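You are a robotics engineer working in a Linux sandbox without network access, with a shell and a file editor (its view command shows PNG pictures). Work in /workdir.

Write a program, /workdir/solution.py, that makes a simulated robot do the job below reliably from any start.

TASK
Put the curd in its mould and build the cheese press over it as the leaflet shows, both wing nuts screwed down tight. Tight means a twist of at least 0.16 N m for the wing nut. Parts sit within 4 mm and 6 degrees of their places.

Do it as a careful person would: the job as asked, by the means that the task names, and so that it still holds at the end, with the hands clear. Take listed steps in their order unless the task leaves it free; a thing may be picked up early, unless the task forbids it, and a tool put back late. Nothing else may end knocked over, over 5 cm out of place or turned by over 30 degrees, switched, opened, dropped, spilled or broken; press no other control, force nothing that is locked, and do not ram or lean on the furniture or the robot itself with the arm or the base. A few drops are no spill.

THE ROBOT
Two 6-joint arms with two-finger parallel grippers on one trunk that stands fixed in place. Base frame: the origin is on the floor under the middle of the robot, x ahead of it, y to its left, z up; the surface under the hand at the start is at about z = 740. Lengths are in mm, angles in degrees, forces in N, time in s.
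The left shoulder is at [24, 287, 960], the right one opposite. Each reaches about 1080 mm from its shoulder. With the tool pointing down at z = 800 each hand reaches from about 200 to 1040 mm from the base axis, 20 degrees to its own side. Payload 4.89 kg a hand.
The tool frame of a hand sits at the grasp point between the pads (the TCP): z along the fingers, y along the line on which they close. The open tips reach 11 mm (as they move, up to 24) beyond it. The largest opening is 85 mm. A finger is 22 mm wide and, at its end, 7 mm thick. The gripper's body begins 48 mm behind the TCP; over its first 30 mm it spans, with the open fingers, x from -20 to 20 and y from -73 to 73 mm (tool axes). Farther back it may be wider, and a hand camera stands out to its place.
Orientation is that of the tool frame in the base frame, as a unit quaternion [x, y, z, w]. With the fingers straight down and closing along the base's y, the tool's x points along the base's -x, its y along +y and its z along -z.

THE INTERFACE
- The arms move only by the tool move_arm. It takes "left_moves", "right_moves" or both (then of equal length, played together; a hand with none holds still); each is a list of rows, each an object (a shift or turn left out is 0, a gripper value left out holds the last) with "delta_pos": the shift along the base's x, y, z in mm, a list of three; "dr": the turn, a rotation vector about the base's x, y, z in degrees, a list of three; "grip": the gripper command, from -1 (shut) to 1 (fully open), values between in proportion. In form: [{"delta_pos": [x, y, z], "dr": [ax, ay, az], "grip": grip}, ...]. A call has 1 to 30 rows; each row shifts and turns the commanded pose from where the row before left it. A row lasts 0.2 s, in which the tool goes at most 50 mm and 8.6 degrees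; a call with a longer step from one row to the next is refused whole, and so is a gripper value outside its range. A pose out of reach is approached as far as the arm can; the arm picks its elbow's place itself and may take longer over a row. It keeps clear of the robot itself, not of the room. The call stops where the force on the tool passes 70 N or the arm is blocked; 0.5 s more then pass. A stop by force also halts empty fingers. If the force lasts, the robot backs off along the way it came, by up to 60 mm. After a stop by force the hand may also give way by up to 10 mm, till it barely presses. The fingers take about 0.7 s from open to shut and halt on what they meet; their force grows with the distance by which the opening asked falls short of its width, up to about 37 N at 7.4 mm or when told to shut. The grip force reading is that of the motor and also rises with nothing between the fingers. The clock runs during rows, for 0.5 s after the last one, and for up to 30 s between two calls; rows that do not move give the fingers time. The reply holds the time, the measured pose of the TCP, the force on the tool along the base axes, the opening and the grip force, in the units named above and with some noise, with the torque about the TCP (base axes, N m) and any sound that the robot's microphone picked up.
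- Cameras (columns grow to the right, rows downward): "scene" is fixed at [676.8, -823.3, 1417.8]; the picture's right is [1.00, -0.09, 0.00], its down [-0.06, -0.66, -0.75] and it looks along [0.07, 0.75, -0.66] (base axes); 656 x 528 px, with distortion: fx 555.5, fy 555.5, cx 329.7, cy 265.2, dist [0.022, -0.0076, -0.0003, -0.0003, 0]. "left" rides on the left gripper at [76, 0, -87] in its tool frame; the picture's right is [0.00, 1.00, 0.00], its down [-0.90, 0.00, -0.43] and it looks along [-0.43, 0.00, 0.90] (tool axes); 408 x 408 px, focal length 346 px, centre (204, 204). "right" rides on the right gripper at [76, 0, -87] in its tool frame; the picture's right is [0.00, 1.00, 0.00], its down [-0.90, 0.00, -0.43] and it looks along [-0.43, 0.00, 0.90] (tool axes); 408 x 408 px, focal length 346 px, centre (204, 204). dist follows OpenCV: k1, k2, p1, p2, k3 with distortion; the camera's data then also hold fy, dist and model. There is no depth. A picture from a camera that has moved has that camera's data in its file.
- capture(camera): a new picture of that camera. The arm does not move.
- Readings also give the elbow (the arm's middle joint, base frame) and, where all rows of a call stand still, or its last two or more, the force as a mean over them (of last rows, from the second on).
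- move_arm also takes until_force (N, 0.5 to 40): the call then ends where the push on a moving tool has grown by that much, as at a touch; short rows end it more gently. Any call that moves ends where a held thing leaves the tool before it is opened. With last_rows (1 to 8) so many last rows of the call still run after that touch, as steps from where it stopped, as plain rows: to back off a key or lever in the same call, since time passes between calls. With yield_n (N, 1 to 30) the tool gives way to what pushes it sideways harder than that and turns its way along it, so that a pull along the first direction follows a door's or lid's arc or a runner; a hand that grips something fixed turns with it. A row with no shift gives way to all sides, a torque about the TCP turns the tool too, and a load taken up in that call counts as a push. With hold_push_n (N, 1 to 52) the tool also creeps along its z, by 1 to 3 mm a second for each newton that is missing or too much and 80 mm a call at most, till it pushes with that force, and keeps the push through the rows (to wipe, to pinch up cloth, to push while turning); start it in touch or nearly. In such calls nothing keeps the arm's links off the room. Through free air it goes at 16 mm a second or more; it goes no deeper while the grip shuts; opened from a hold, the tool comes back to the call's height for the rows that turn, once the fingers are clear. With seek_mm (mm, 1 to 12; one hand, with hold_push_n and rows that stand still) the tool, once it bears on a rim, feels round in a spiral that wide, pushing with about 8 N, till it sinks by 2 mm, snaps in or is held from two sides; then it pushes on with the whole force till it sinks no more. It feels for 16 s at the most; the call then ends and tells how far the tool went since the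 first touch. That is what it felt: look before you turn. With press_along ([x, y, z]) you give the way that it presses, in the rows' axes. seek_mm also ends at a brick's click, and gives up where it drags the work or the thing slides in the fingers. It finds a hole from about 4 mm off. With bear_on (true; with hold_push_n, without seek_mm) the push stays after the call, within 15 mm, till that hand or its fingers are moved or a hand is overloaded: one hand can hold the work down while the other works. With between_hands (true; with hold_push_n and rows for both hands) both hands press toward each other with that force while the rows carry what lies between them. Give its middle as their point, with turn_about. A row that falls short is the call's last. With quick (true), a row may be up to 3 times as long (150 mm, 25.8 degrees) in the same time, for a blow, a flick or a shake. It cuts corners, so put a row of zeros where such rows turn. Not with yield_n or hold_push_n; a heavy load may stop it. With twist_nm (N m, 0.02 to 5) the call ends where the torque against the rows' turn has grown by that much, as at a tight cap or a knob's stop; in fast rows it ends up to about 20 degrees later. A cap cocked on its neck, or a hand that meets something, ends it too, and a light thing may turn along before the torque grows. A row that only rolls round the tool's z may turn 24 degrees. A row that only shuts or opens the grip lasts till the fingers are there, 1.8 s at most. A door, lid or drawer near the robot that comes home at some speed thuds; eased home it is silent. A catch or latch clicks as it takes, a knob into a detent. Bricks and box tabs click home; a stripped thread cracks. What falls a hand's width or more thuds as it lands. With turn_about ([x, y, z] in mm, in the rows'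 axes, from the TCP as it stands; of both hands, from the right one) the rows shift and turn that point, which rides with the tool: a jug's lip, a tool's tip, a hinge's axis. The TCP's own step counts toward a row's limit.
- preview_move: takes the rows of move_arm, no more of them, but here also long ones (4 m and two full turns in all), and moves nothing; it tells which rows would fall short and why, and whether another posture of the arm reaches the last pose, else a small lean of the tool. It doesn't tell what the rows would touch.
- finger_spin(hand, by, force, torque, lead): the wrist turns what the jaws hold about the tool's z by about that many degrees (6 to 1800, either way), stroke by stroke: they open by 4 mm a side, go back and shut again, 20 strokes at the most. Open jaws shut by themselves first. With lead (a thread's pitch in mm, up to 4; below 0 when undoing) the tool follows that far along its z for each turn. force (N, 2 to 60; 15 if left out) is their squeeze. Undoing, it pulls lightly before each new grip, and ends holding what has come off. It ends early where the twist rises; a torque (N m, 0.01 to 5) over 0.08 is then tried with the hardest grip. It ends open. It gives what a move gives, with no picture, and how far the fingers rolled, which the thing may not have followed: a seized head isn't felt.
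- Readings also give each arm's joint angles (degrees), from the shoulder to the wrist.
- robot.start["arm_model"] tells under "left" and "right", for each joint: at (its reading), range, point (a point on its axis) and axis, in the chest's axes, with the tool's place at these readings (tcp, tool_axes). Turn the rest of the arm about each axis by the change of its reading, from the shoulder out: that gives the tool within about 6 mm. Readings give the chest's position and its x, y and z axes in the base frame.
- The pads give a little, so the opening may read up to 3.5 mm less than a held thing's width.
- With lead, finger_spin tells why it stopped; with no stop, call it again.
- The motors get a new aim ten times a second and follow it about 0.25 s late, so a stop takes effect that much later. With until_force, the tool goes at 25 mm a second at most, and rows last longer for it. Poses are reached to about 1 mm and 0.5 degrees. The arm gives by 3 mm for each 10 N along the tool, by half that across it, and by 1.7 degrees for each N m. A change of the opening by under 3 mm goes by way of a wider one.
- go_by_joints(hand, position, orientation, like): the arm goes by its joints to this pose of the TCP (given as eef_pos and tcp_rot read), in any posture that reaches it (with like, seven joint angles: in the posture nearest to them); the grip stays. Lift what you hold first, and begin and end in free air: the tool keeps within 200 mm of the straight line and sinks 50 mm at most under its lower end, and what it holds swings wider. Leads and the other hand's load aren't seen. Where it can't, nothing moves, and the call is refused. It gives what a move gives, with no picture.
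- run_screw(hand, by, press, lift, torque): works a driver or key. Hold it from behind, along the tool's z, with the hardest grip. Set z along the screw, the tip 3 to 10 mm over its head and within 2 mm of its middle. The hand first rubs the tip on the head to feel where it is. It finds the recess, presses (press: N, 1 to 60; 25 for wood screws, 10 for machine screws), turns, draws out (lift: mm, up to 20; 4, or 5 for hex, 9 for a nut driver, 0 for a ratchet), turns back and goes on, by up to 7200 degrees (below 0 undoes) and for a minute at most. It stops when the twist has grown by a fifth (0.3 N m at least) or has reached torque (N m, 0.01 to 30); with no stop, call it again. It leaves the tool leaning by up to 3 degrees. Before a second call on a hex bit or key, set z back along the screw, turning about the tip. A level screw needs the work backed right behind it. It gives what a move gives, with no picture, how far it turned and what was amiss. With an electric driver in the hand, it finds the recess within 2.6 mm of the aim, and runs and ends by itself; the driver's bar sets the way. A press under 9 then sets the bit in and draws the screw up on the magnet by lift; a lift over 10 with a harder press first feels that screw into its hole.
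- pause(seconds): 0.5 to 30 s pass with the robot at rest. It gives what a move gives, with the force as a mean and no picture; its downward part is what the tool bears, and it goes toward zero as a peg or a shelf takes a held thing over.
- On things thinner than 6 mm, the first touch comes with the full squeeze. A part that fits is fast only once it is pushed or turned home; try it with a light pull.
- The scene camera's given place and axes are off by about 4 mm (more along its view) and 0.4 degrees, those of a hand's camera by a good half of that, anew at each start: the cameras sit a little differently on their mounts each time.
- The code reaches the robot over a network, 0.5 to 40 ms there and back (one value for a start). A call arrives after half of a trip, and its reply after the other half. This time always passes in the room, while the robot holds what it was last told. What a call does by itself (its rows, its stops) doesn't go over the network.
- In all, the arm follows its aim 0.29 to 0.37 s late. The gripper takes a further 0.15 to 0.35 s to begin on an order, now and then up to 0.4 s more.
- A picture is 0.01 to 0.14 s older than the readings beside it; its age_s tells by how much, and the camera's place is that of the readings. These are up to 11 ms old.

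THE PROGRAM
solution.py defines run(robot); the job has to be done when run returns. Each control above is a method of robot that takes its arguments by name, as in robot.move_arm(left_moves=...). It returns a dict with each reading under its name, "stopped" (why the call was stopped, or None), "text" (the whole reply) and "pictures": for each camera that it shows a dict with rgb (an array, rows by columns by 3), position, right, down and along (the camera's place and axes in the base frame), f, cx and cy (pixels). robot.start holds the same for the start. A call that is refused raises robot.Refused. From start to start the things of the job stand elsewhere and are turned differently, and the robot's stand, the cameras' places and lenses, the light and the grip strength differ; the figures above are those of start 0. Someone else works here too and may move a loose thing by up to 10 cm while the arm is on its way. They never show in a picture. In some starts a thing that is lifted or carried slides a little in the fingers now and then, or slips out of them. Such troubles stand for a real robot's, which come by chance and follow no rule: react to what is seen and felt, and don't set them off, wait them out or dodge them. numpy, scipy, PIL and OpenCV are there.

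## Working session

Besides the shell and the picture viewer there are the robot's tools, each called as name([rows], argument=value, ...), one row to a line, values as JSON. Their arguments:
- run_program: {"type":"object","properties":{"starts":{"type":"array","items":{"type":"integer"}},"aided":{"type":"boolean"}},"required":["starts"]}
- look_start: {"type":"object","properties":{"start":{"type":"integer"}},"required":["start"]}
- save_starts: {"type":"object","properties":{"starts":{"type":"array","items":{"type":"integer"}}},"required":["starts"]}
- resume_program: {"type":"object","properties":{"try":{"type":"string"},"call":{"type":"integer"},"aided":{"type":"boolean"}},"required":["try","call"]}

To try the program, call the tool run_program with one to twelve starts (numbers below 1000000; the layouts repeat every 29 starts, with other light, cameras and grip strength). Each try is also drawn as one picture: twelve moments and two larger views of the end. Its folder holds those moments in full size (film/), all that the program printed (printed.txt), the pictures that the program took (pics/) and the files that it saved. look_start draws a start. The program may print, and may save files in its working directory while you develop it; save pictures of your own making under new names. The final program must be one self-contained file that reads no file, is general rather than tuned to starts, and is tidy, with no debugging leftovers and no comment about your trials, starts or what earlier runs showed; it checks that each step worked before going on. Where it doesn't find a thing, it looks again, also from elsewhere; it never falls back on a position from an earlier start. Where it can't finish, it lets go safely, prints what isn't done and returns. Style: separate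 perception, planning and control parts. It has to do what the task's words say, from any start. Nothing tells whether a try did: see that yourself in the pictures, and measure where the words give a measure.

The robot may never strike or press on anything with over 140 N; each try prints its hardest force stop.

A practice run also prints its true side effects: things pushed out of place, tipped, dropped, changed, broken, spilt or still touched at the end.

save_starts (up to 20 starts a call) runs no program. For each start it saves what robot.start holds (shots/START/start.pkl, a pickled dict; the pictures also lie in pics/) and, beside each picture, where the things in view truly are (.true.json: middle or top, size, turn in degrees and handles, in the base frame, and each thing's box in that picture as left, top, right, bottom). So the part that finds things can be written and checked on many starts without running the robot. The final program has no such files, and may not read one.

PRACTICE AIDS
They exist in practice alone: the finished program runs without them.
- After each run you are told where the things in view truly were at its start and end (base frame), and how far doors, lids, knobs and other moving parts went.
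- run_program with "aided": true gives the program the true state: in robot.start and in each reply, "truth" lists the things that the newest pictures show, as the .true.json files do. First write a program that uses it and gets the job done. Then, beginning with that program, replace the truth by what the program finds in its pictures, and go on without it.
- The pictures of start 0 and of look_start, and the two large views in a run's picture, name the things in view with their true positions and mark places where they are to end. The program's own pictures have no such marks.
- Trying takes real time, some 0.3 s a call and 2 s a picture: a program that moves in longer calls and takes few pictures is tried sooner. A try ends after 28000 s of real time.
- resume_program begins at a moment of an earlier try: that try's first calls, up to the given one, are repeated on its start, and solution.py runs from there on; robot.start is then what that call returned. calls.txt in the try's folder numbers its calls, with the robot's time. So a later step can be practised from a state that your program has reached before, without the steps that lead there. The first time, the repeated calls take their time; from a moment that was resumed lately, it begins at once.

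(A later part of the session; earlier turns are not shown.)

```bash
cd /workdir && cat src/d_plan.py
```

```text
# ------------------------------------------------------------------------------------------------
# Planning
# ------------------------------------------------------------------------------------------------

APPROACH = 45.0  # from how far back the hand comes straight in


class Linkage:
    """The geometry of one arm, in the posture that it starts in."""
    UPPER, FORE, OFFSET, WRIST, TOOL, GIRTH = 425.0, 392.0, 134.0, 100.0, 242.0, 66.0
    LOW = np.array([-165, -90, 10, -60, 15, -166.0])
    HIGH = np.array([165, 108, 158, 268, 165, 166.0])

    def __init__(self, shoulder):
        self.shoulder, self.side = shoulder, np.sign(shoulder[1])

    def joints(self, T):
        """The six joint angles for a pose of the tool; the elbow is straight if it is too far."""
        x, z = T[:3, 0], T[:3, 2]
        wrist = T[:3, 3] - self.TOOL * z - self.shoulder
        reach = np.sqrt(max(wrist[:2] @ wrist[:2] - self.OFFSET ** 2, 1))
        swivel = bearing(wrist) + np.degrees(np.arctan2(self.side * self.OFFSET, reach))
        ahead, aside = heading(swivel), heading(swivel + 90)
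        dip = np.arctan2(-z[2], z @ ahead)
        link = np.sin(dip) * ahead + np.cos(dip) * UP
        out, up = reach - self.WRIST * np.sin(dip), wrist[2] - self.WRIST * np.cos(dip)
        excess = out ** 2 + up ** 2 - self.UPPER ** 2 - self.FORE ** 2
        elbow = np.arccos(np.clip(excess / (2 * self.UPPER * self.FORE), -1, 1))
        lift = np.arctan2(out, up) - np.arctan2(self.FORE * np.sin(elbow),
                                                self.UPPER + self.FORE * np.cos(elbow))
        swing = np.arccos(np.clip(-self.side * (z @ aside), -1, 1))
        roll = np.arctan2(self.side * (np.cross(link, x) @ z), -link @ x)
        angles = np.degrees([lift, elbow, lift + elbow + np.pi / 2 - dip, swing, roll])
        return np.array([-self.side * swivel, *angles])

    def reaches(self, T):
        q = self.joints(T)
        return bool(np.all((q > self.LOW) & (q < self.HIGH)))

    def turn_left(self, T):
        """How far the wrist can still turn clockwise."""
        return self.side * self.joints(T)[5] + self.HIGH[5]

    def drawn_in(self, T):
        """The pose itself, or one as much nearer to the shoulder as it takes to reach it."""
        for _ in range(100):
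            if self.joints(T)[2] > self.LOW[2]:
                break
            T = shifted(T, 4 * unit((self.shoulder - T[:3, 3]) * FLAT))
        return T

    def _axes(self, q):
        ahead, aside = heading(-self.side * q[0]), heading(90 - self.side * q[0])
        slopes = np.radians([q[1], q[1] + q[2], q[1] + q[2] - q[3] + 90, q[1] + q[2] - q[3] + 180])
        return -self.side * aside, np.outer(np.sin(slopes), ahead) + np.outer(np.cos(slopes), UP)

    def attitude(self, q):
        inward, (_, _, link, forward) = self._axes(q)
        z = np.sin(np.radians(q[4])) * forward + np.cos(np.radians(q[4])) * inward
        x = spin(-self.side * z, q[5]) @ -link
        return np.stack([x, np.cross(z, x), z], axis=1)

    def spine(self, T):
        """Points along the middle of the forearm and the wrist."""
        inward, (upper, fore, link, _) = self._axes(self.joints(T))
        legs = [self.shoulder + self.UPPER * upper, self.FORE * fore, self.OFFSET * inward,
                self.WRIST * link]
        bends = np.cumsum(legs, axis=0)
        return np.concatenate([np.linspace(a, b, 12) for a, b in zip(bends, bends[1:])])


@dataclass(eq=False)
class Grip:
    """A place to pinch a part: its y is the closing line, its z the plain way in; depth is how
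    far the finger tips best go past it."""
    frame: np.ndarray
    width: float
    depth: float


def grip(at, width, depth, attitude=down(0)):
    return Grip(pose(attitude, at), width, depth)


# The first grip of each kind is the one to build with; the others serve to lay it out afresh.
GRIPS = {
    BASE: [grip((ROD_X, 0, 200), 8, 14)],
    PAN: [grip((0, 47.3, 16), 4, 8, spin(X, -26.5) @ down(0))],
    MOULD: [grip((0, 0, 60), 69, 18)],
    CURD: [grip((0, 0, 43), 57, 10)],
    FOLLOWER: [grip((0, 0, 24), 14, 9), grip((0, 0, 6), 59, 6)],
    PUSHER: [grip((0, 0, 23), 46, 12)],
    BAR: [grip((-8, 0, 9), 32, 7), grip((50, 0, 9), 32, 7), grip((-50, 0, 9), 32, 7)],
    SPRING: [grip((0, 0, 18), 17.5, 10)],
    WASHER: [grip((0, 0, 3), 25, 4)],
    NUT: [grip((0, 0, 7), 16, 5.5), grip((0, 0, 18), 42, 8, down(90)), grip((16, 0, 17), 3.6, 4)],
}

# A nut on its rod isn't squeezed, for an off-centre grip would rock the press. The pads stand
# loosely beside the hub, and their edges take the wings along after a lag.
CRANK_HOLD, CRANK_OPENING, CRANK_LAG = pose(down(0), (0, 0, 27)), 21.0, 37.0
WINGS_CLEAR = 54.0  # the opening at which the hand turns freely round the wings


@dataclass(eq=False)
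class Grasp:
    """start is the part's pose, one of those that look alike; hold is the tool's pose in it."""
    link: Linkage
    start: np.ndarray
    hold: np.ndarray
    width: float
    opening: float


def cheapest(options, extra_cost):
    """Of (cost, option) pairs, the one that is cheapest with its extra cost added, or None."""
    best = None
    for cost, option in sorted(options, key=lambda pair: pair[0]):
        if best and cost >= best[0]:
            break
        cost += extra_cost(option)
        if cost < (best[0] if best else np.inf):
            best = cost, option
    return best


def lowest(tool, opening):
    return (hand(round(opening)).solid.corners @ tool[2, :3]).min() + tool[2, 3]


def gaps(bench, link, tool, opening, ignored=(), load=None, limit=12.0):
    """The air that the arm, the hand and its load leave to each obstacle, up to a limit."""
    movers = [Thing(hand(round(opening)), tool)] + ([load] if load else [])
    spine = link.spine(tool)
    found = [min(thing.distance(spine, link.GIRTH + limit) - link.GIRTH,
                 *(mover.gap(thing, limit) for mover in movers))
             for thing in bench.things if thing not in ignored]
    found += [bench.room_at(np.concatenate([mover.corners for mover in movers])).min(),
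              bench.room_at(spine).min() - link.GIRTH, spine[:, 2].min() - link.GIRTH - TABLE - 15]
    return np.minimum(found, limit)


def crowding(bench, link, tool, width, opening, ignored):
    """What it costs to come in to this pose open and to close there; infinite if it can't be."""
    if not (link.reaches(tool) and link.reaches(backed(tool, APPROACH))):
        return np.inf
    least = np.inf
    for back, wide in ((0, opening), (0, width), (APPROACH / 2, opening), (APPROACH, opening)):
        least = np.minimum(least, gaps(bench, link, backed(tool, back), wide, ignored))
        if least.min() < 0.8:
            return np.inf
    q = link.joints(tool)
    return 9 * np.sum((1 - least / 12) ** 3) + abs(q[5]) / 120 + max(0, 30 - q[2]) / 20


def holds(thing, plain):
    """The (cost, start, hold, width) of ways to pinch a thing; plain ones serve for building."""
    kind = thing.kind
    ends = [thing.pose, thing.flipped] if kind.reversible and thing.tilt > 45 else [thing.pose]
    starts = [end @ pose(spin(UP, yaw)) for end in ends
              for yaw in range(0, 360, 15 if kind.round else 180)]
    leans = [(roll, pose(spin(Y, pitch) @ spin(X, roll)))
             for pitch in ((0,) if plain else range(0, 360, 10))
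             for roll in ((0,) if plain or kind.round else (0, -9, 9, -17, 17))]
    grips = enumerate(GRIPS[kind][:1] if plain else GRIPS[kind])
    for (rank, pinch), start, (roll, lean) in product(grips, starts, leans):
        frame = start @ pinch.frame @ lean
        slant, skew, steep = frame[2, :3] * [1, 1, -1]
        if steep < 0.5 or abs(skew) > 0.46:
            continue
        touches = place(start @ pinch.frame, np.outer([1, -1], Y) * pinch.width / 2)
        tip, height = tip_reach(pinch.width), touches[:, 2].min() - TABLE - 0.6
        aside = np.sign(slant) * max(0, 11 - height / (abs(slant) + steep)) * (abs(slant) > 0.15)
        for shy, dodge in product((0, 2, 4, 6), (0,) if plain else (0, -6, 6)):
            tool = frame @ pose(position=(aside + dodge, 0, pinch.depth - tip))
            tool = backed(tool, shy + max(0, TABLE + 0.6 - lowest(tool, pinch.width)) / steep)
            cover = min(tip - place(inverse(tool), touches)[:, 2].max(), 11 - abs(aside + dodge))
            if cover > 0.6:
                cost = (np.degrees(np.arccos(min(steep, 1))) / 12 + abs(roll) / 5 + 1.5 * rank
                        + 0.7 * shy + 0.3 * abs(dodge) + 0.8 * max(0, 4 - cover))
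                yield cost, start, inverse(start) @ tool, pinch.width


def rough_holds(thing):
    """Holds from above across whatever comes between the pads; the thing may shift in them."""
    for yaw, dodge in product(range(0, 360, 15), (0, -6, 6)):
        frame = pose(down(yaw), thing.middle) @ pose(position=(dodge, 0, 0))
        points = place(inverse(frame) @ thing.pose, thing.kind.solid.points)
        across = points[np.abs(points[:, 0]) < 11, 1]
        width, depth = np.ptp(across), min(6, thing.middle[2] - TABLE - 1)
        if width < 72:
            tool = frame @ pose(position=(0, across.min() + width / 2, depth - tip_reach(width)))
            yield 14 + 0.3 * abs(dodge) + width / 8, thing.pose, inverse(thing.pose) @ tool, width


def grasps(links, options):
    """Each way to pinch a thing with each arm, the fingers opened wide or just enough."""
    for (cost, start, hold, width), link, spare in product(options, links, (19, 10)):
        cost += 2.5 * (spare < 19) + apart(start[:3, 3], link.shoulder) / 400
        yield cost, Grasp(link, start, hold, width, min(width + spare, WIDE_OPEN))


def picking_cost(bench, thing, grasp):
    tool = grasp.start @ grasp.hold
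    if lowest(tool, grasp.opening) < TABLE + 0.3 or not grasp.link.reaches(tool):
        return np.inf
    if thing.kind is not PAN and Thing(hand(round(grasp.width + 6)), tool).gap(thing, 3) < 0.3:
        return np.inf
    failures = sum(np.linalg.norm(tool[:3, 3] - failed[:3, 3]) < 6
                   and np.abs(tool - failed)[:3, :3].max() < 0.3 for failed in bench.failed_grasps)
    if failures > 1:
        return np.inf
    return 8 * failures + crowding(bench, grasp.link, tool, grasp.width, grasp.opening, [thing])


def seatings(bench, link, seat, target, hold, ignored):
    """The cost and the yaw with which this arm best brings a part to its seat, or None."""
    width = GRIPS[seat.kind][0].width
    options = []
    for yaw in range(0, 360, 180 if seat.kind is BAR else 10):
        tool = target @ pose(spin(UP, yaw)) @ hold
        if link.reaches(shifted(tool, UP * (seat.entry - seat.level + 25))):
            options.append((abs(link.turn_left(tool) - 315) / 10 * (seat.kind is NUT), yaw))
    return cheapest(options, lambda yaw: crowding(
        bench, link, target @ pose(spin(UP, yaw)) @ hold, width, width + 10, ignored))


def builders(bench, links, seat, target, ignored):
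    """The arms that can bring a part to this seat, each with what that costs."""
    pinch = GRIPS[seat.kind][0]
    hold = backed(pinch.frame, tip_reach(pinch.width) - pinch.depth)
    found = {link: seatings(bench, link, seat, target, hold, ignored) for link in links}
    return {link: best[0] for link, best in found.items() if best}


def plan_plain_grasp(bench, able, thing):
    """The cost and the grasp with which a thing can go straight to its seat, or None."""
    if thing.tilt > 0.5:
        return None
    options = [(cost + able[grasp.link], grasp) for cost, grasp in grasps(able, holds(thing, True))]
    return cheapest(options, lambda grasp: picking_cost(bench, thing, grasp))


def plan_stroke(link, nut):
    """The pose astride a nut's wings that leaves the wrist most room to turn it."""
    tools = [nut.pose @ pose(spin(UP, yaw)) @ CRANK_HOLD for yaw in (0, 180)]
    return max(tools, key=lambda tool: link.turn_left(tool) * link.reaches(tool))


def plan_cranking_arm(bench, links, nut, ignored):
    """The arm that best reaches a nut on its rod, or None."""
    options = [(apart(nut.middle, link.shoulder) / 100, link) for link in links]
    best = cheapest(options, lambda link: crowding(
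        bench, link, plan_stroke(link, nut), CRANK_OPENING, WINGS_CLEAR, ignored))


def burdens(thing, loose):
    """The smaller parts that lie on a thing or lean against it."""
    return [other for other in loose
            if other.kind.solid.radius < 0.7 * thing.kind.solid.radius and other.gap(thing, 3) < 3]


def laid_out(thing, start, hold, width, opening):
    """The most upright pose on the table that the hand can give a thing with this hold."""
    for leaving in (0, 10, 20, 30, 45, 60, 75, 90, 180):
        rest = Thing(thing.kind, levelled(start, start[:3, 3], leaving))
        rest.pose = shifted(rest.pose, UP * (TABLE - rest.corners[:, 2].min()))
        tool = rest.pose @ hold
        if tool[2, 2] < -0.45 and min(lowest(tool, width), lowest(tool, opening)) > TABLE - 1.2:
            return rest
    return None


def free_places(bench, thing, links, avoided):
    """The (cost, point) of open places on the table that the arms reach with ease."""
    taken = (bench.room <= 0) | (bench.inland < 25)
    for other in [other for other in bench.things if other is not thing] + list(avoided):
        taken |= footprint(other.corners, taken.shape, AREA[0, 0])
    space = CELL * ndimage.distance_transform_edt(~taken) - thing.kind.solid.half[:2].min()
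    cost = np.maximum(0, 75 - space) / 8 + apart(AREA, thing.middle) / 120
    for link in links:
        far = apart(AREA, link.shoulder)
        cost += np.maximum(0, np.abs(far - 640) - 170) / 25 + np.maximum(0, far - 885) / 3
    cost[space < 14] = np.inf
    for spacing in range(40, 100, 2):
        cell = np.unravel_index(np.argmin(cost), cost.shape)
        if np.isfinite(cost[cell]):
            yield cost[cell], AREA[cell]
            cost[apart(AREA, AREA[cell]) < spacing] = np.inf


def plan_rest(bench, thing, grasp, builder, avoided=()):
    """A pose on open table, handy for the builder, that the grasp can give the thing, or None."""
    rest = laid_out(thing, grasp.start, grasp.hold, grasp.width, grasp.opening)
    if rest is None:
        return None
    options, handy_places = [], 0
    for cost, point in free_places(bench, thing, {grasp.link, builder}, avoided):
        handy = plan_plain_grasp(bench, {builder: 0}, Thing(thing.kind, pose(position=point)))
        moved = shifted(rest.pose, (point - rest.middle) * FLAT)
        options += [(cost + 25 * (not handy) + abs(yaw) / 150, turned(moved, spin(UP, yaw), point))
                    for yaw in range(-180, 180, 20)]
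        handy_places += bool(handy)
        if handy_places == 8:
            break

    def extra_cost(goal):
        there, tool = Thing(thing.kind, goal), goal @ grasp.hold
        if not grasp.link.reaches(tool) or bench.at(bench.inland, there.corners).min() < 12:
            return np.inf
        air = min(there.gap(other, 30) for other in [*bench.things, *avoided] if other is not thing)
        if min(air, bench.room_at(there.corners).min()) < 12:
            return np.inf
        crowded = crowding(bench, grasp.link, tool, grasp.width, grasp.opening, [thing])
        return (30 - air) / 6 + crowded

    best = cheapest(options, extra_cost)


def plan_laying_out(bench, links, thing, builder, avoided=()):
    """A grasp and a goal that leave the thing in the open and as upright as can be, or None."""
    options = []
    for cost, start, hold, width in [*holds(thing, False), *rough_holds(thing)]:
        rest = laid_out(thing, start, hold, width, min(width + 19, WIDE_OPEN))
        if rest:
            lean = angle((rest.pose @ hold)[:3, 2], -UP)
            cost += lean / 25 + rest.tilt / 7 + 14 * (rest.tilt > 25)
            options.append((cost, start, hold, width))
    options = [(cost + 2 * (grasp.link is not builder), grasp)
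               for cost, grasp in grasps(links, options)]
    for _ in range(6):
        best = cheapest(options, lambda grasp: picking_cost(bench, thing, grasp))
        if best is None:
            return None
        grasp = best[1]
        goal = plan_rest(bench, thing, grasp, builder, avoided)
        if goal is not None:
            return grasp, goal
        options = [(cost, other) for cost, other in options if other.link is not grasp.link
                   or angle(other.hold[:3, 2], grasp.hold[:3, 2]) > 5]
    return None


def plan_views(bench, link, thing):
    """Up to three poses of the tool from which its camera sees the thing from well-spread sides."""
    options = []
    for yaw, lean, further in product(range(0, 360, 20), (0, 15, 30), (0, 60, 140)):
        attitude = down(yaw) @ spin(Y, -lean)
        sight = attitude @ MOUNT[:3, 2]
        eye = thing.middle - sight * (150 + thing.kind.solid.radius + further)
        tool = pose(attitude, eye - attitude @ MOUNT[:3, 3])
        if link.reaches(tool) and lowest(tool, WIDE_OPEN) > thing.corners[:, 2].max() + 38:
            options.append((lean / 8 + further / 30 + abs(link.joints(tool)[5]) / 60, tool))

    def extra_cost(tool):
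        eye = (tool @ MOUNT)[:3, 3]
        top = thing.middle + UP * thing.kind.solid.half[2]
        hidden = any(other.kind.solid.hides(place(inverse(other.pose), [top]),
                                            place(inverse(other.pose), eye))[0]
                     for other in bench.things if other is not thing)
        if gaps(bench, link, tool, WIDE_OPEN, limit=20).min() < 20:
            return np.inf
        return 8 * hidden

    chosen = []
    for _ in range(3):
        sights = [(tool @ MOUNT)[:3, 2] for tool in chosen]
        nearness = [max([0] + [40 - angle((tool @ MOUNT)[:3, 2], sight) for sight in sights])
                    for _, tool in options]
        best = cheapest([(cost + near / 3, tool) for (cost, tool), near in zip(options, nearness)
                         if near < 30], extra_cost)
        chosen += [best[1]] if best else []
    return sorted(chosen, key=lambda tool: link.joints(tool)[5])


def plan_calibration(link, base):
    """Poses over the base that turn the camera to three sides of it."""
    sides = [down(yaw - 20 * link.side) for yaw in (-110, 0, 110)]
    return [pose(side, base.middle * FLAT + back * side[:, 0] + UP * (TABLE + height))
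            for side, back, height in zip(sides, (50, 30, 20), (300, 265, 265))]


def plan_lookouts(bench, link, point):
    """Poses from which the camera overlooks the table around a point, from three sides."""
    point = np.minimum(point, [np.inf, bench.wall - 240, np.inf])
    sides = [down(bearing(point - link.shoulder) + yaw) for yaw in (-60, 0, 60)]
    return [pose(side, point * FLAT + 70 * side[:, 0] + UP * (TABLE + 290)) for side in sides]


def plan_high_route(link, start, goal):
    """A route above all that can stand on the table, for when the map isn't to be trusted."""
    height = max(start[2, 3], goal[2, 3], TABLE + 290)
    line = ground_track(link, start, goal)
    return [link.drawn_in(shifted(T, UP * height)) for T in line] + [goal]


def ground_track(link, start, goal):
    """Poses at no height on the straight way from start to goal, turned as the wrist turns best."""
    first, last = link.joints(start), link.joints(goal)
    turn = np.linalg.norm(turn_between(start[:3, :3], goal[:3, :3]))
    turn = max(turn, abs(last[5] - first[5]) - 30)
    count = int(max(apart(start[:3, 3], goal[:3, 3]) / 30, turn / 8)) + 2
    return [pose(link.attitude(q), at * FLAT) for q, at in
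            zip(np.linspace(first, last, count), np.linspace(start[:3, 3], goal[:3, 3], count))]


def plan_route(bench, link, start, goal, opening, floor, load=None):
    """Poses that lead straight up, across no higher than the way demands, and down to the goal."""
    line = ground_track(link, start, goal)

    def is_clear(tool):
        carried = load and Thing(load.kind, tool @ inverse(start) @ load.pose)
        if min(lowest(tool, opening), carried.corners[:, 2].min() if load else np.inf) < floor:
            return False
        return gaps(bench, link, tool, opening, [load], carried, 22).min() >= 22

    heights = []
    for T in line:
        height = max(min(start[2, 3], goal[2, 3]), heights[-1] - 30 if heights else start[2, 3])
        while height < TABLE + 380 and not is_clear(link.drawn_in(shifted(T, UP * height))):
            height += 10
        heights.append(height)
    heights[-1] = max(heights[-1], goal[2, 3])
    steps = np.abs(np.subtract.outer(*[np.arange(len(line))] * 2))
    heights = np.max(heights - 30 * np.maximum(steps - 1, 0), axis=1)
    return [link.drawn_in(shifted(T, UP * height)) for T, height in zip(line, heights)] + [goal]


def sweep_of(base, shift):
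    return [Thing(BASE, shifted(base.pose, share * shift)) for share in (0.3, 0.65, 1)]


def plan_drag(bench, links, base, loose):
    """The least shift of the base that brings both rods within reach, and the parts in its way."""
    tops = place(base.pose, block((-ROD_X, 0, ROD_X), (0,), (ROD_TOP + 75,)))
    shifts = [length * heading(way) for length in range(10, 160, 10) for way in range(0, 360, 15)]

    def within_reach(point):
        return any(link.reaches(pose(down(0), point)) for link in links)

    def in_the_way(shift):
        sweep = sweep_of(base, shift)
        return [thing for thing in bench.things if thing is not base and shift.any()
                and min(thing.gap(ghost, 20) for ghost in sweep) < min(20, thing.gap(base, 20) - 1)]

    def extra_cost(shift):
        there = Thing(BASE, shifted(base.pose, shift))
        fixed = [thing.gap(there, 20) for thing in in_the_way(shift) if thing not in loose]
        if shift.any() and min(fixed + [bench.at(bench.inland, there.corners).min()]) < 10:
            return np.inf
        return 30 * len(in_the_way(shift))

    options = [(np.linalg.norm(shift), shift) for shift in [np.zeros(3)] + shifts
               if all(map(within_reach, tops + shift))]
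    best = cheapest(options, extra_cost)
    return best and (best[1], in_the_way(best[1]))
```

```bash
cd /workdir && cat src/a_head.py src/b_cat.py
```

```text
"""Builds a cheese press over the curd, as the leaflet shows.

The file has five parts: geometry, the catalogue of the press's parts, perception (pictures to
poses), planning (poses to grasps, viewpoints and routes) and control (the arms and the job).
Lengths are in mm, angles in degrees, forces in N; a pose is a 4 x 4 matrix in the base frame.
"""
from copy import copy
from dataclasses import dataclass, replace
from functools import lru_cache, partial
from itertools import product

import cv2
import numpy as np
from numpy.linalg import inv as inverse
from scipy import ndimage
from scipy.spatial import ConvexHull
from scipy.spatial.transform import Rotation

# ------------------------------------------------------------------------------------------------
# Geometry
# ------------------------------------------------------------------------------------------------

X, Y, UP = np.eye(3)
FLAT = np.array([1.0, 1.0, 0.0])


def unit(v):
    v = np.asarray(v, float)
    return v / np.maximum(np.linalg.norm(v, axis=-1, keepdims=True), 1e-9)


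def spin(axis, degrees):
    return Rotation.from_rotvec(unit(axis) * degrees, degrees=True).as_matrix()


def turns(yaws):
    """The attitudes for several turns about the vertical."""
    return Rotation.from_rotvec(np.outer(yaws, UP), degrees=True).as_matrix()


def turn_between(before, after):
    """The rotation vector that takes one attitude into another."""
    return Rotation.from_matrix(after @ before.T).as_rotvec(degrees=True)


def heading(degrees):
    return np.array([np.cos(np.radians(degrees)), np.sin(np.radians(degrees)), 0.0])


def bearing(v):
    return np.degrees(np.arctan2(v[1], v[0]))


def angle(a, b):
    return np.degrees(np.arccos(np.clip(unit(a) @ unit(b), -1, 1)))


def apart(a, b):
    """The distance between points as seen from above."""
    return np.linalg.norm(np.asarray(a)[..., :2] - np.asarray(b)[..., :2], axis=-1)


def pose(attitude=np.eye(3), position=(0, 0, 0)):
    T = np.eye(4)
    T[:3, :3], T[:3, 3] = attitude, position
    return T


def shifted(T, by):
    return pose(T[:3, :3], T[:3, 3] + by)


def backed(tool, by):
    """The tool's pose after it has drawn back along its fingers."""
    return shifted(tool, -by * tool[:3, 2])


def turned(T, attitude, about):
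    """The pose T after a turn about a point."""
    return pose(attitude @ T[:3, :3], about + attitude @ (T[:3, 3] - about))


def place(T, points):
    return np.asarray(points, float) @ T[:3, :3].T + T[:3, 3]


def towards(start, goal, share):
    """The pose that lies this share of the way from start to goal."""
    turn = share * turn_between(start[:3, :3], goal[:3, :3])
    attitude = Rotation.from_rotvec(turn, degrees=True).as_matrix() @ start[:3, :3]
    return pose(attitude, (1 - share) * start[:3, 3] + share * goal[:3, 3])


def down(yaw):
    """The tool pointing down; at yaw 0 its camera is on the side of the robot."""
    return spin(UP, yaw) @ np.diag([-1.0, 1.0, -1.0])


def lathe(*profile, at=(0, 0), sides=36):
    """The corners of a turned shape with the given (radius, height) profile."""
    rim = np.array([heading(360 * i / sides) for i in range(sides)])
    return np.concatenate([rim * radius + [*at, z] for radius, z in profile])


def block(xs, ys, zs):
    return np.array(list(product(xs, ys, zs)), float)


class Solid:
    """A shape made of convex pieces, with sample points along all of its edges.

    marks are circles drawn on level faces: (radius, height, +1 on top or -1 below, x).
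    A solid with a mouth (its radius) is hollow, and what stands inside can be seen through there.
    Edges lower than seen_from are left out: a wall that mirrors the ground shows no foot.
    """

    def __init__(self, pieces, marks=(), spacing=4.0, mouth=0.0, seen_from=-np.inf):
        self.pieces, self.mouth, self.planes, samples = pieces, mouth, [], []
        for corners in pieces:
            hull = ConvexHull(corners)
            self.planes.append(np.unique(hull.equations.round(5), axis=0))
            for one, neighbours in enumerate(hull.neighbors):
                for other in neighbours[neighbours > one]:
                    faces = hull.equations[[one, other]]
                    if faces[0, :3] @ faces[1, :3] < 0.9999:
                        ends = np.intersect1d(hull.simplices[one], hull.simplices[other])
                        samples += self._along(*corners[ends], faces, spacing)
        for radius, z, side, x in marks:
            rim = lathe((radius / 0.99, z), at=(x, 0), sides=22)
            for a, b in zip(rim, np.roll(rim, 1, axis=0)):
                samples += self._along(a, b, np.array([[0, 0, side, -side * z]] * 2), 99)
        samples = [sample for sample in samples if sample[0][2] > seen_from]
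        self.points, self.tangents, self.faces, self.lengths = map(np.array, zip(*samples))
        bend = np.sum(self.faces[:, 0, :3] * self.faces[:, 1, :3], axis=1)
        self.sharp = (bend < 0.85) | (bend > 0.9999)
        self.outward = unit(self.faces[:, :, :3].sum(axis=1))
        self.corners = np.concatenate(pieces)
        self.middle = (self.corners.min(axis=0) + self.corners.max(axis=0)) / 2
        self.half = self.corners.max(axis=0) - self.middle
        self.radius = np.linalg.norm(self.corners - self.middle, axis=1).max()

    @staticmethod
    def _along(a, b, faces, spacing):
        length = np.linalg.norm(b - a)
        count = max(1, round(length / spacing))
        return [(a + (b - a) * (i + 0.5) / count, (b - a) / length, faces, length / count)
                for i in range(count)]

    def edges_seen(self, eyes):
        """For eyes in the solid's frame: which samples are on its outline, and which on creases."""
        facing = (eyes @ self.faces.reshape(-1, 4)[:, :3].T + self.faces[..., 3].ravel()) > 0
        one, other = facing[..., 0::2], facing[..., 1::2]
        return one ^ other, one & other & self.sharp

    def distance(self, points, limit):
        """About how near the points come to the solid (in its frame), if nearer than limit."""
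        points = points[np.all(np.abs(points - self.middle) < self.half + limit, axis=1)]
        return min((points @ planes[:, :3].T + planes[:, 3]).max(axis=1).min(initial=limit)
                   for planes in self.planes)

    def hides(self, points, eye):
        """Which of the points the solid hides from the eye (all in the solid's frame)."""
        hidden = np.zeros(len(points), bool)
        for planes in self.planes:
            start = points @ planes[:, :3].T + planes[:, 3] + 0.4
            slope = (eye - points) @ planes[:, :3].T
            cross = -start / np.where(np.abs(slope) < 1e-9, 1e-9, slope)
            enter = np.where(slope < 0, cross, 0).max(axis=1)
            leave = np.where(slope >= 0, cross, np.inf)
            way_out = np.minimum(leave.min(axis=1), 1)
            crossed = enter < way_out
            if self.mouth:
                by_wall = apart(points + way_out[:, None] * (eye - points), (0, 0)) > self.mouth
                crossed &= (enter > 0) | by_wall | (planes[leave.argmin(axis=1), 2] < 0.99)
            hidden |= crossed
        return hidden


# ------------------------------------------------------------------------------------------------
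# Catalogue: the parts (origin in the middle of the underside, z up), the hand and the leaflet
# ------------------------------------------------------------------------------------------------

TABLE = 740.0
ROD_X, ROD_TOP, PEG_SHOULDER = 77.0, 219.0, 18.0


@dataclass(eq=False)
class Kind:
    name: str
    colour: str
    solid: Solid
    round: bool = True
    reversible: bool = False


def wing(side):
    outline = [(6.5, 1.5), (10.5, 3.5), (21, 14.5), (20.5, 22), (13.5, 22), (6.5, 12)]
    return np.array([(side * x, y, z) for x, z in outline for y in (-1.8, 1.8)])


def bore(radius, top, bottom=0, x=0):
    return [(radius, top, 1, x), (radius, bottom, -1, x)]


BASE = Kind("base", "dark wood", Solid(
    [block((-104.5, 104.5), (-61.8, 61.8), (6, 32))]
    + [lathe((4, 32), (4, ROD_TOP), at=(x, 0), sides=12) for x in (-ROD_X, ROD_X)],
    [(44.5, 37.5, 1, 0), (48.5, 37.5, 1, 0)], 5), round=False)
BOARD = Kind("peg board", "dark wood", Solid(
    [block((-99.5, 99.5), (-49.5, 49.5), (0, 10))]), round=False)
PEG = Kind("peg", "dark wood", Solid(
    [lathe((8, 10), (8, PEG_SHOULDER), sides=12), lathe((3, PEG_SHOULDER), (3, 24), sides=8)]))
PEG_PLACES = block((-65, 0, 65), (-26, 26), (0,))
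SAUCER = Kind("saucer", "grey", Solid([lathe((36, 0), (59, 12))], mouth=58))
PAN = Kind("pan", "grey", Solid(
    [lathe((42, 0), (52.2, 20.5))], [(50, 20.5, 1, 0)], mouth=51, seen_from=1))
MOULD = Kind("mould", "grey", Solid(
    [lathe((34.5, 0), (34.5, 74))], [(31.5, 74, 1, 0)], mouth=31))
CURD = Kind("curd", "cream", Solid(
    [lathe((24, 0), (28.5, 5), (28.5, 49), (24, 54))]), reversible=True)
FOLLOWER = Kind("follower", "pale wood", Solid(
    [lathe((28.6, 0), (29.4, 12)), lathe((7, 12), (7, 30), (5, 33), sides=18)], spacing=3))
PUSHER = Kind("pusher", "blue", Solid(
    [lathe((23, 0), (23, 36))], bore(7.3, 36), 3), reversible=True)
BAR = Kind("bar", "pale wood", Solid(
    [block((-98, 98), (-16, 16), (0, 16))], bore(4.4, 16, x=-ROD_X) + bore(4.4, 16, x=ROD_X)),
    round=False, reversible=True)
SPRING = Kind("spring", "red", Solid(
    [lathe((8.5, 0.5), (8.5, 27.5), sides=24)], bore(5.5, 27.5, 0.5), 2), reversible=True)
WASHER = Kind("washer", "grey", Solid(
    [lathe((12.5, 0), (12.5, 5))], bore(4.2, 5), 2.5), reversible=True)
NUT = Kind("wing nut", "brass", Solid(
    [lathe((8, 0), (8, 12), sides=24), wing(1), wing(-1)], bore(3.6, 12), 2), round=False)
PITCH = 1.25
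FLAT_TOPS = {BOARD: 10, BAR: 16, BASE: 34}
LEVELS = np.array([0, PEG_SHOULDER, *FLAT_TOPS.values()])  # the heights at which things come to lie


@dataclass(eq=False)
class Thing:
    kind: Kind
    pose: np.ndarray
    quality: float = 0.0

    @property
    def middle(self):
        return place(self.pose, self.kind.solid.middle)

    @property
    def corners(self):
        return place(self.pose, self.kind.solid.corners)

    @property
    def points(self):
        return place(self.pose, self.kind.solid.points)

    @property
    def tilt(self):
        return angle(self.pose[:3, 2], UP)

    @property
    def flipped(self):
        """The pose with the other end up."""
        return turned(self.pose, spin(self.pose[:3, 0], 180), self.middle)

    def distance(self, points, limit):
        return self.kind.solid.distance(place(inverse(self.pose), points), limit)

    def depth(self, points):
        """How deep the points reach into the thing's main piece; below 0 if they stay outside."""
        planes = self.kind.solid.planes[0]
        heights = place(inverse(self.pose), points) @ planes[:, :3].T + planes[:, 3]
        return -heights.max(axis=-1).min()

    def gap(self, other, limit):
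        """About how much air there is between two things, if less than limit."""
        sizes = self.kind.solid.radius + other.kind.solid.radius
        if np.linalg.norm(self.middle - other.middle) > sizes + limit:
            return limit
        return min(self.distance(other.points, limit), other.distance(self.points, limit))


@dataclass(eq=False)
class Seat:
    """A step of the leaflet. Heights are above the table: level is that of the part's underside
    in its place, entry that of the rim or tip which it has to get past."""
    kind: Kind
    level: float
    entry: float
    x: float = 0.0
    centred_on: Kind = BASE
    tips_above: float = 0.0
    part: Thing = None

    @property
    def on_rod(self):
        return self.entry == ROD_TOP


def leaflet():
    """The steps in their order."""
    def pair(kind, level, **more):
        return [Seat(kind, level, ROD_TOP, x, **more) for x in (-ROD_X, ROD_X)]

    return [Seat(PAN, 34, 38), Seat(MOULD, 38, 56),
            Seat(CURD, 42, 112, centred_on=MOULD, tips_above=114),
            Seat(FOLLOWER, 96, 112, centred_on=MOULD), Seat(PUSHER, 108, 129, centred_on=FOLLOWER),
            Seat(BAR, 144, ROD_TOP), *pair(SPRING, 160), Seat(BAR, 188, ROD_TOP),
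            *pair(WASHER, 204, tips_above=205), *pair(NUT, 209)]


MOUNT = pose(spin(Y, -25.47) @ spin(UP, 90), (76, 0, -86.7))
WIDE_OPEN = 85.0


def tip_reach(opening):
    """How far the finger tips stand out beyond the TCP at this opening."""
    return -32.8 + np.sqrt(57.0 ** 2 - (opening / 2 - 5.8) ** 2)


def finger_pieces(opening):
    """The pads and knuckles at this opening, as convex pieces in the tool frame."""
    half, tip = opening / 2, tip_reach(opening)
    pad = np.concatenate([block((-11, 11), (half, half + 7), (tip,)),
                          block((-11, 11), (half, half + 12.5), (tip - 7, tip - 38))])
    knuckle = np.concatenate([block((-14, 14), (half, half + 15), (tip - 34,)),
                              block((-20, 20), (half - 4, half + 31), (tip - 45,)),
                              block((-20, 20), (half - 4, 45 + 0.33 * opening), (-48, -78))])
    return [piece * [1, side, 1] for piece in (pad, knuckle) for side in (1, -1)]


@lru_cache(maxsize=None)
def hand(opening):
    """The whole hand with its camera, at an opening in whole mm."""
    body = [block((-22, 22), (-45, 45), (-48, -98)), lathe((42, -96), (42, -205), sides=12),
            block((20, 100), (-18, 18), (-76, -115)), block((-58, -20), (-18, 18), (-78, -120))]
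    return Kind("hand", "grey", Solid(finger_pieces(opening) + body, spacing=7))


PADS = Kind("open pads", "grey", Solid(
    [np.concatenate([block((11,), (44, 49.1), (-26.7, 10.8)),
                     block((-11,), (42.5, 49.1), (-26.7, 10.8))]) * [1, side, 1]
     for side in (1, -1)], spacing=1.5))
```

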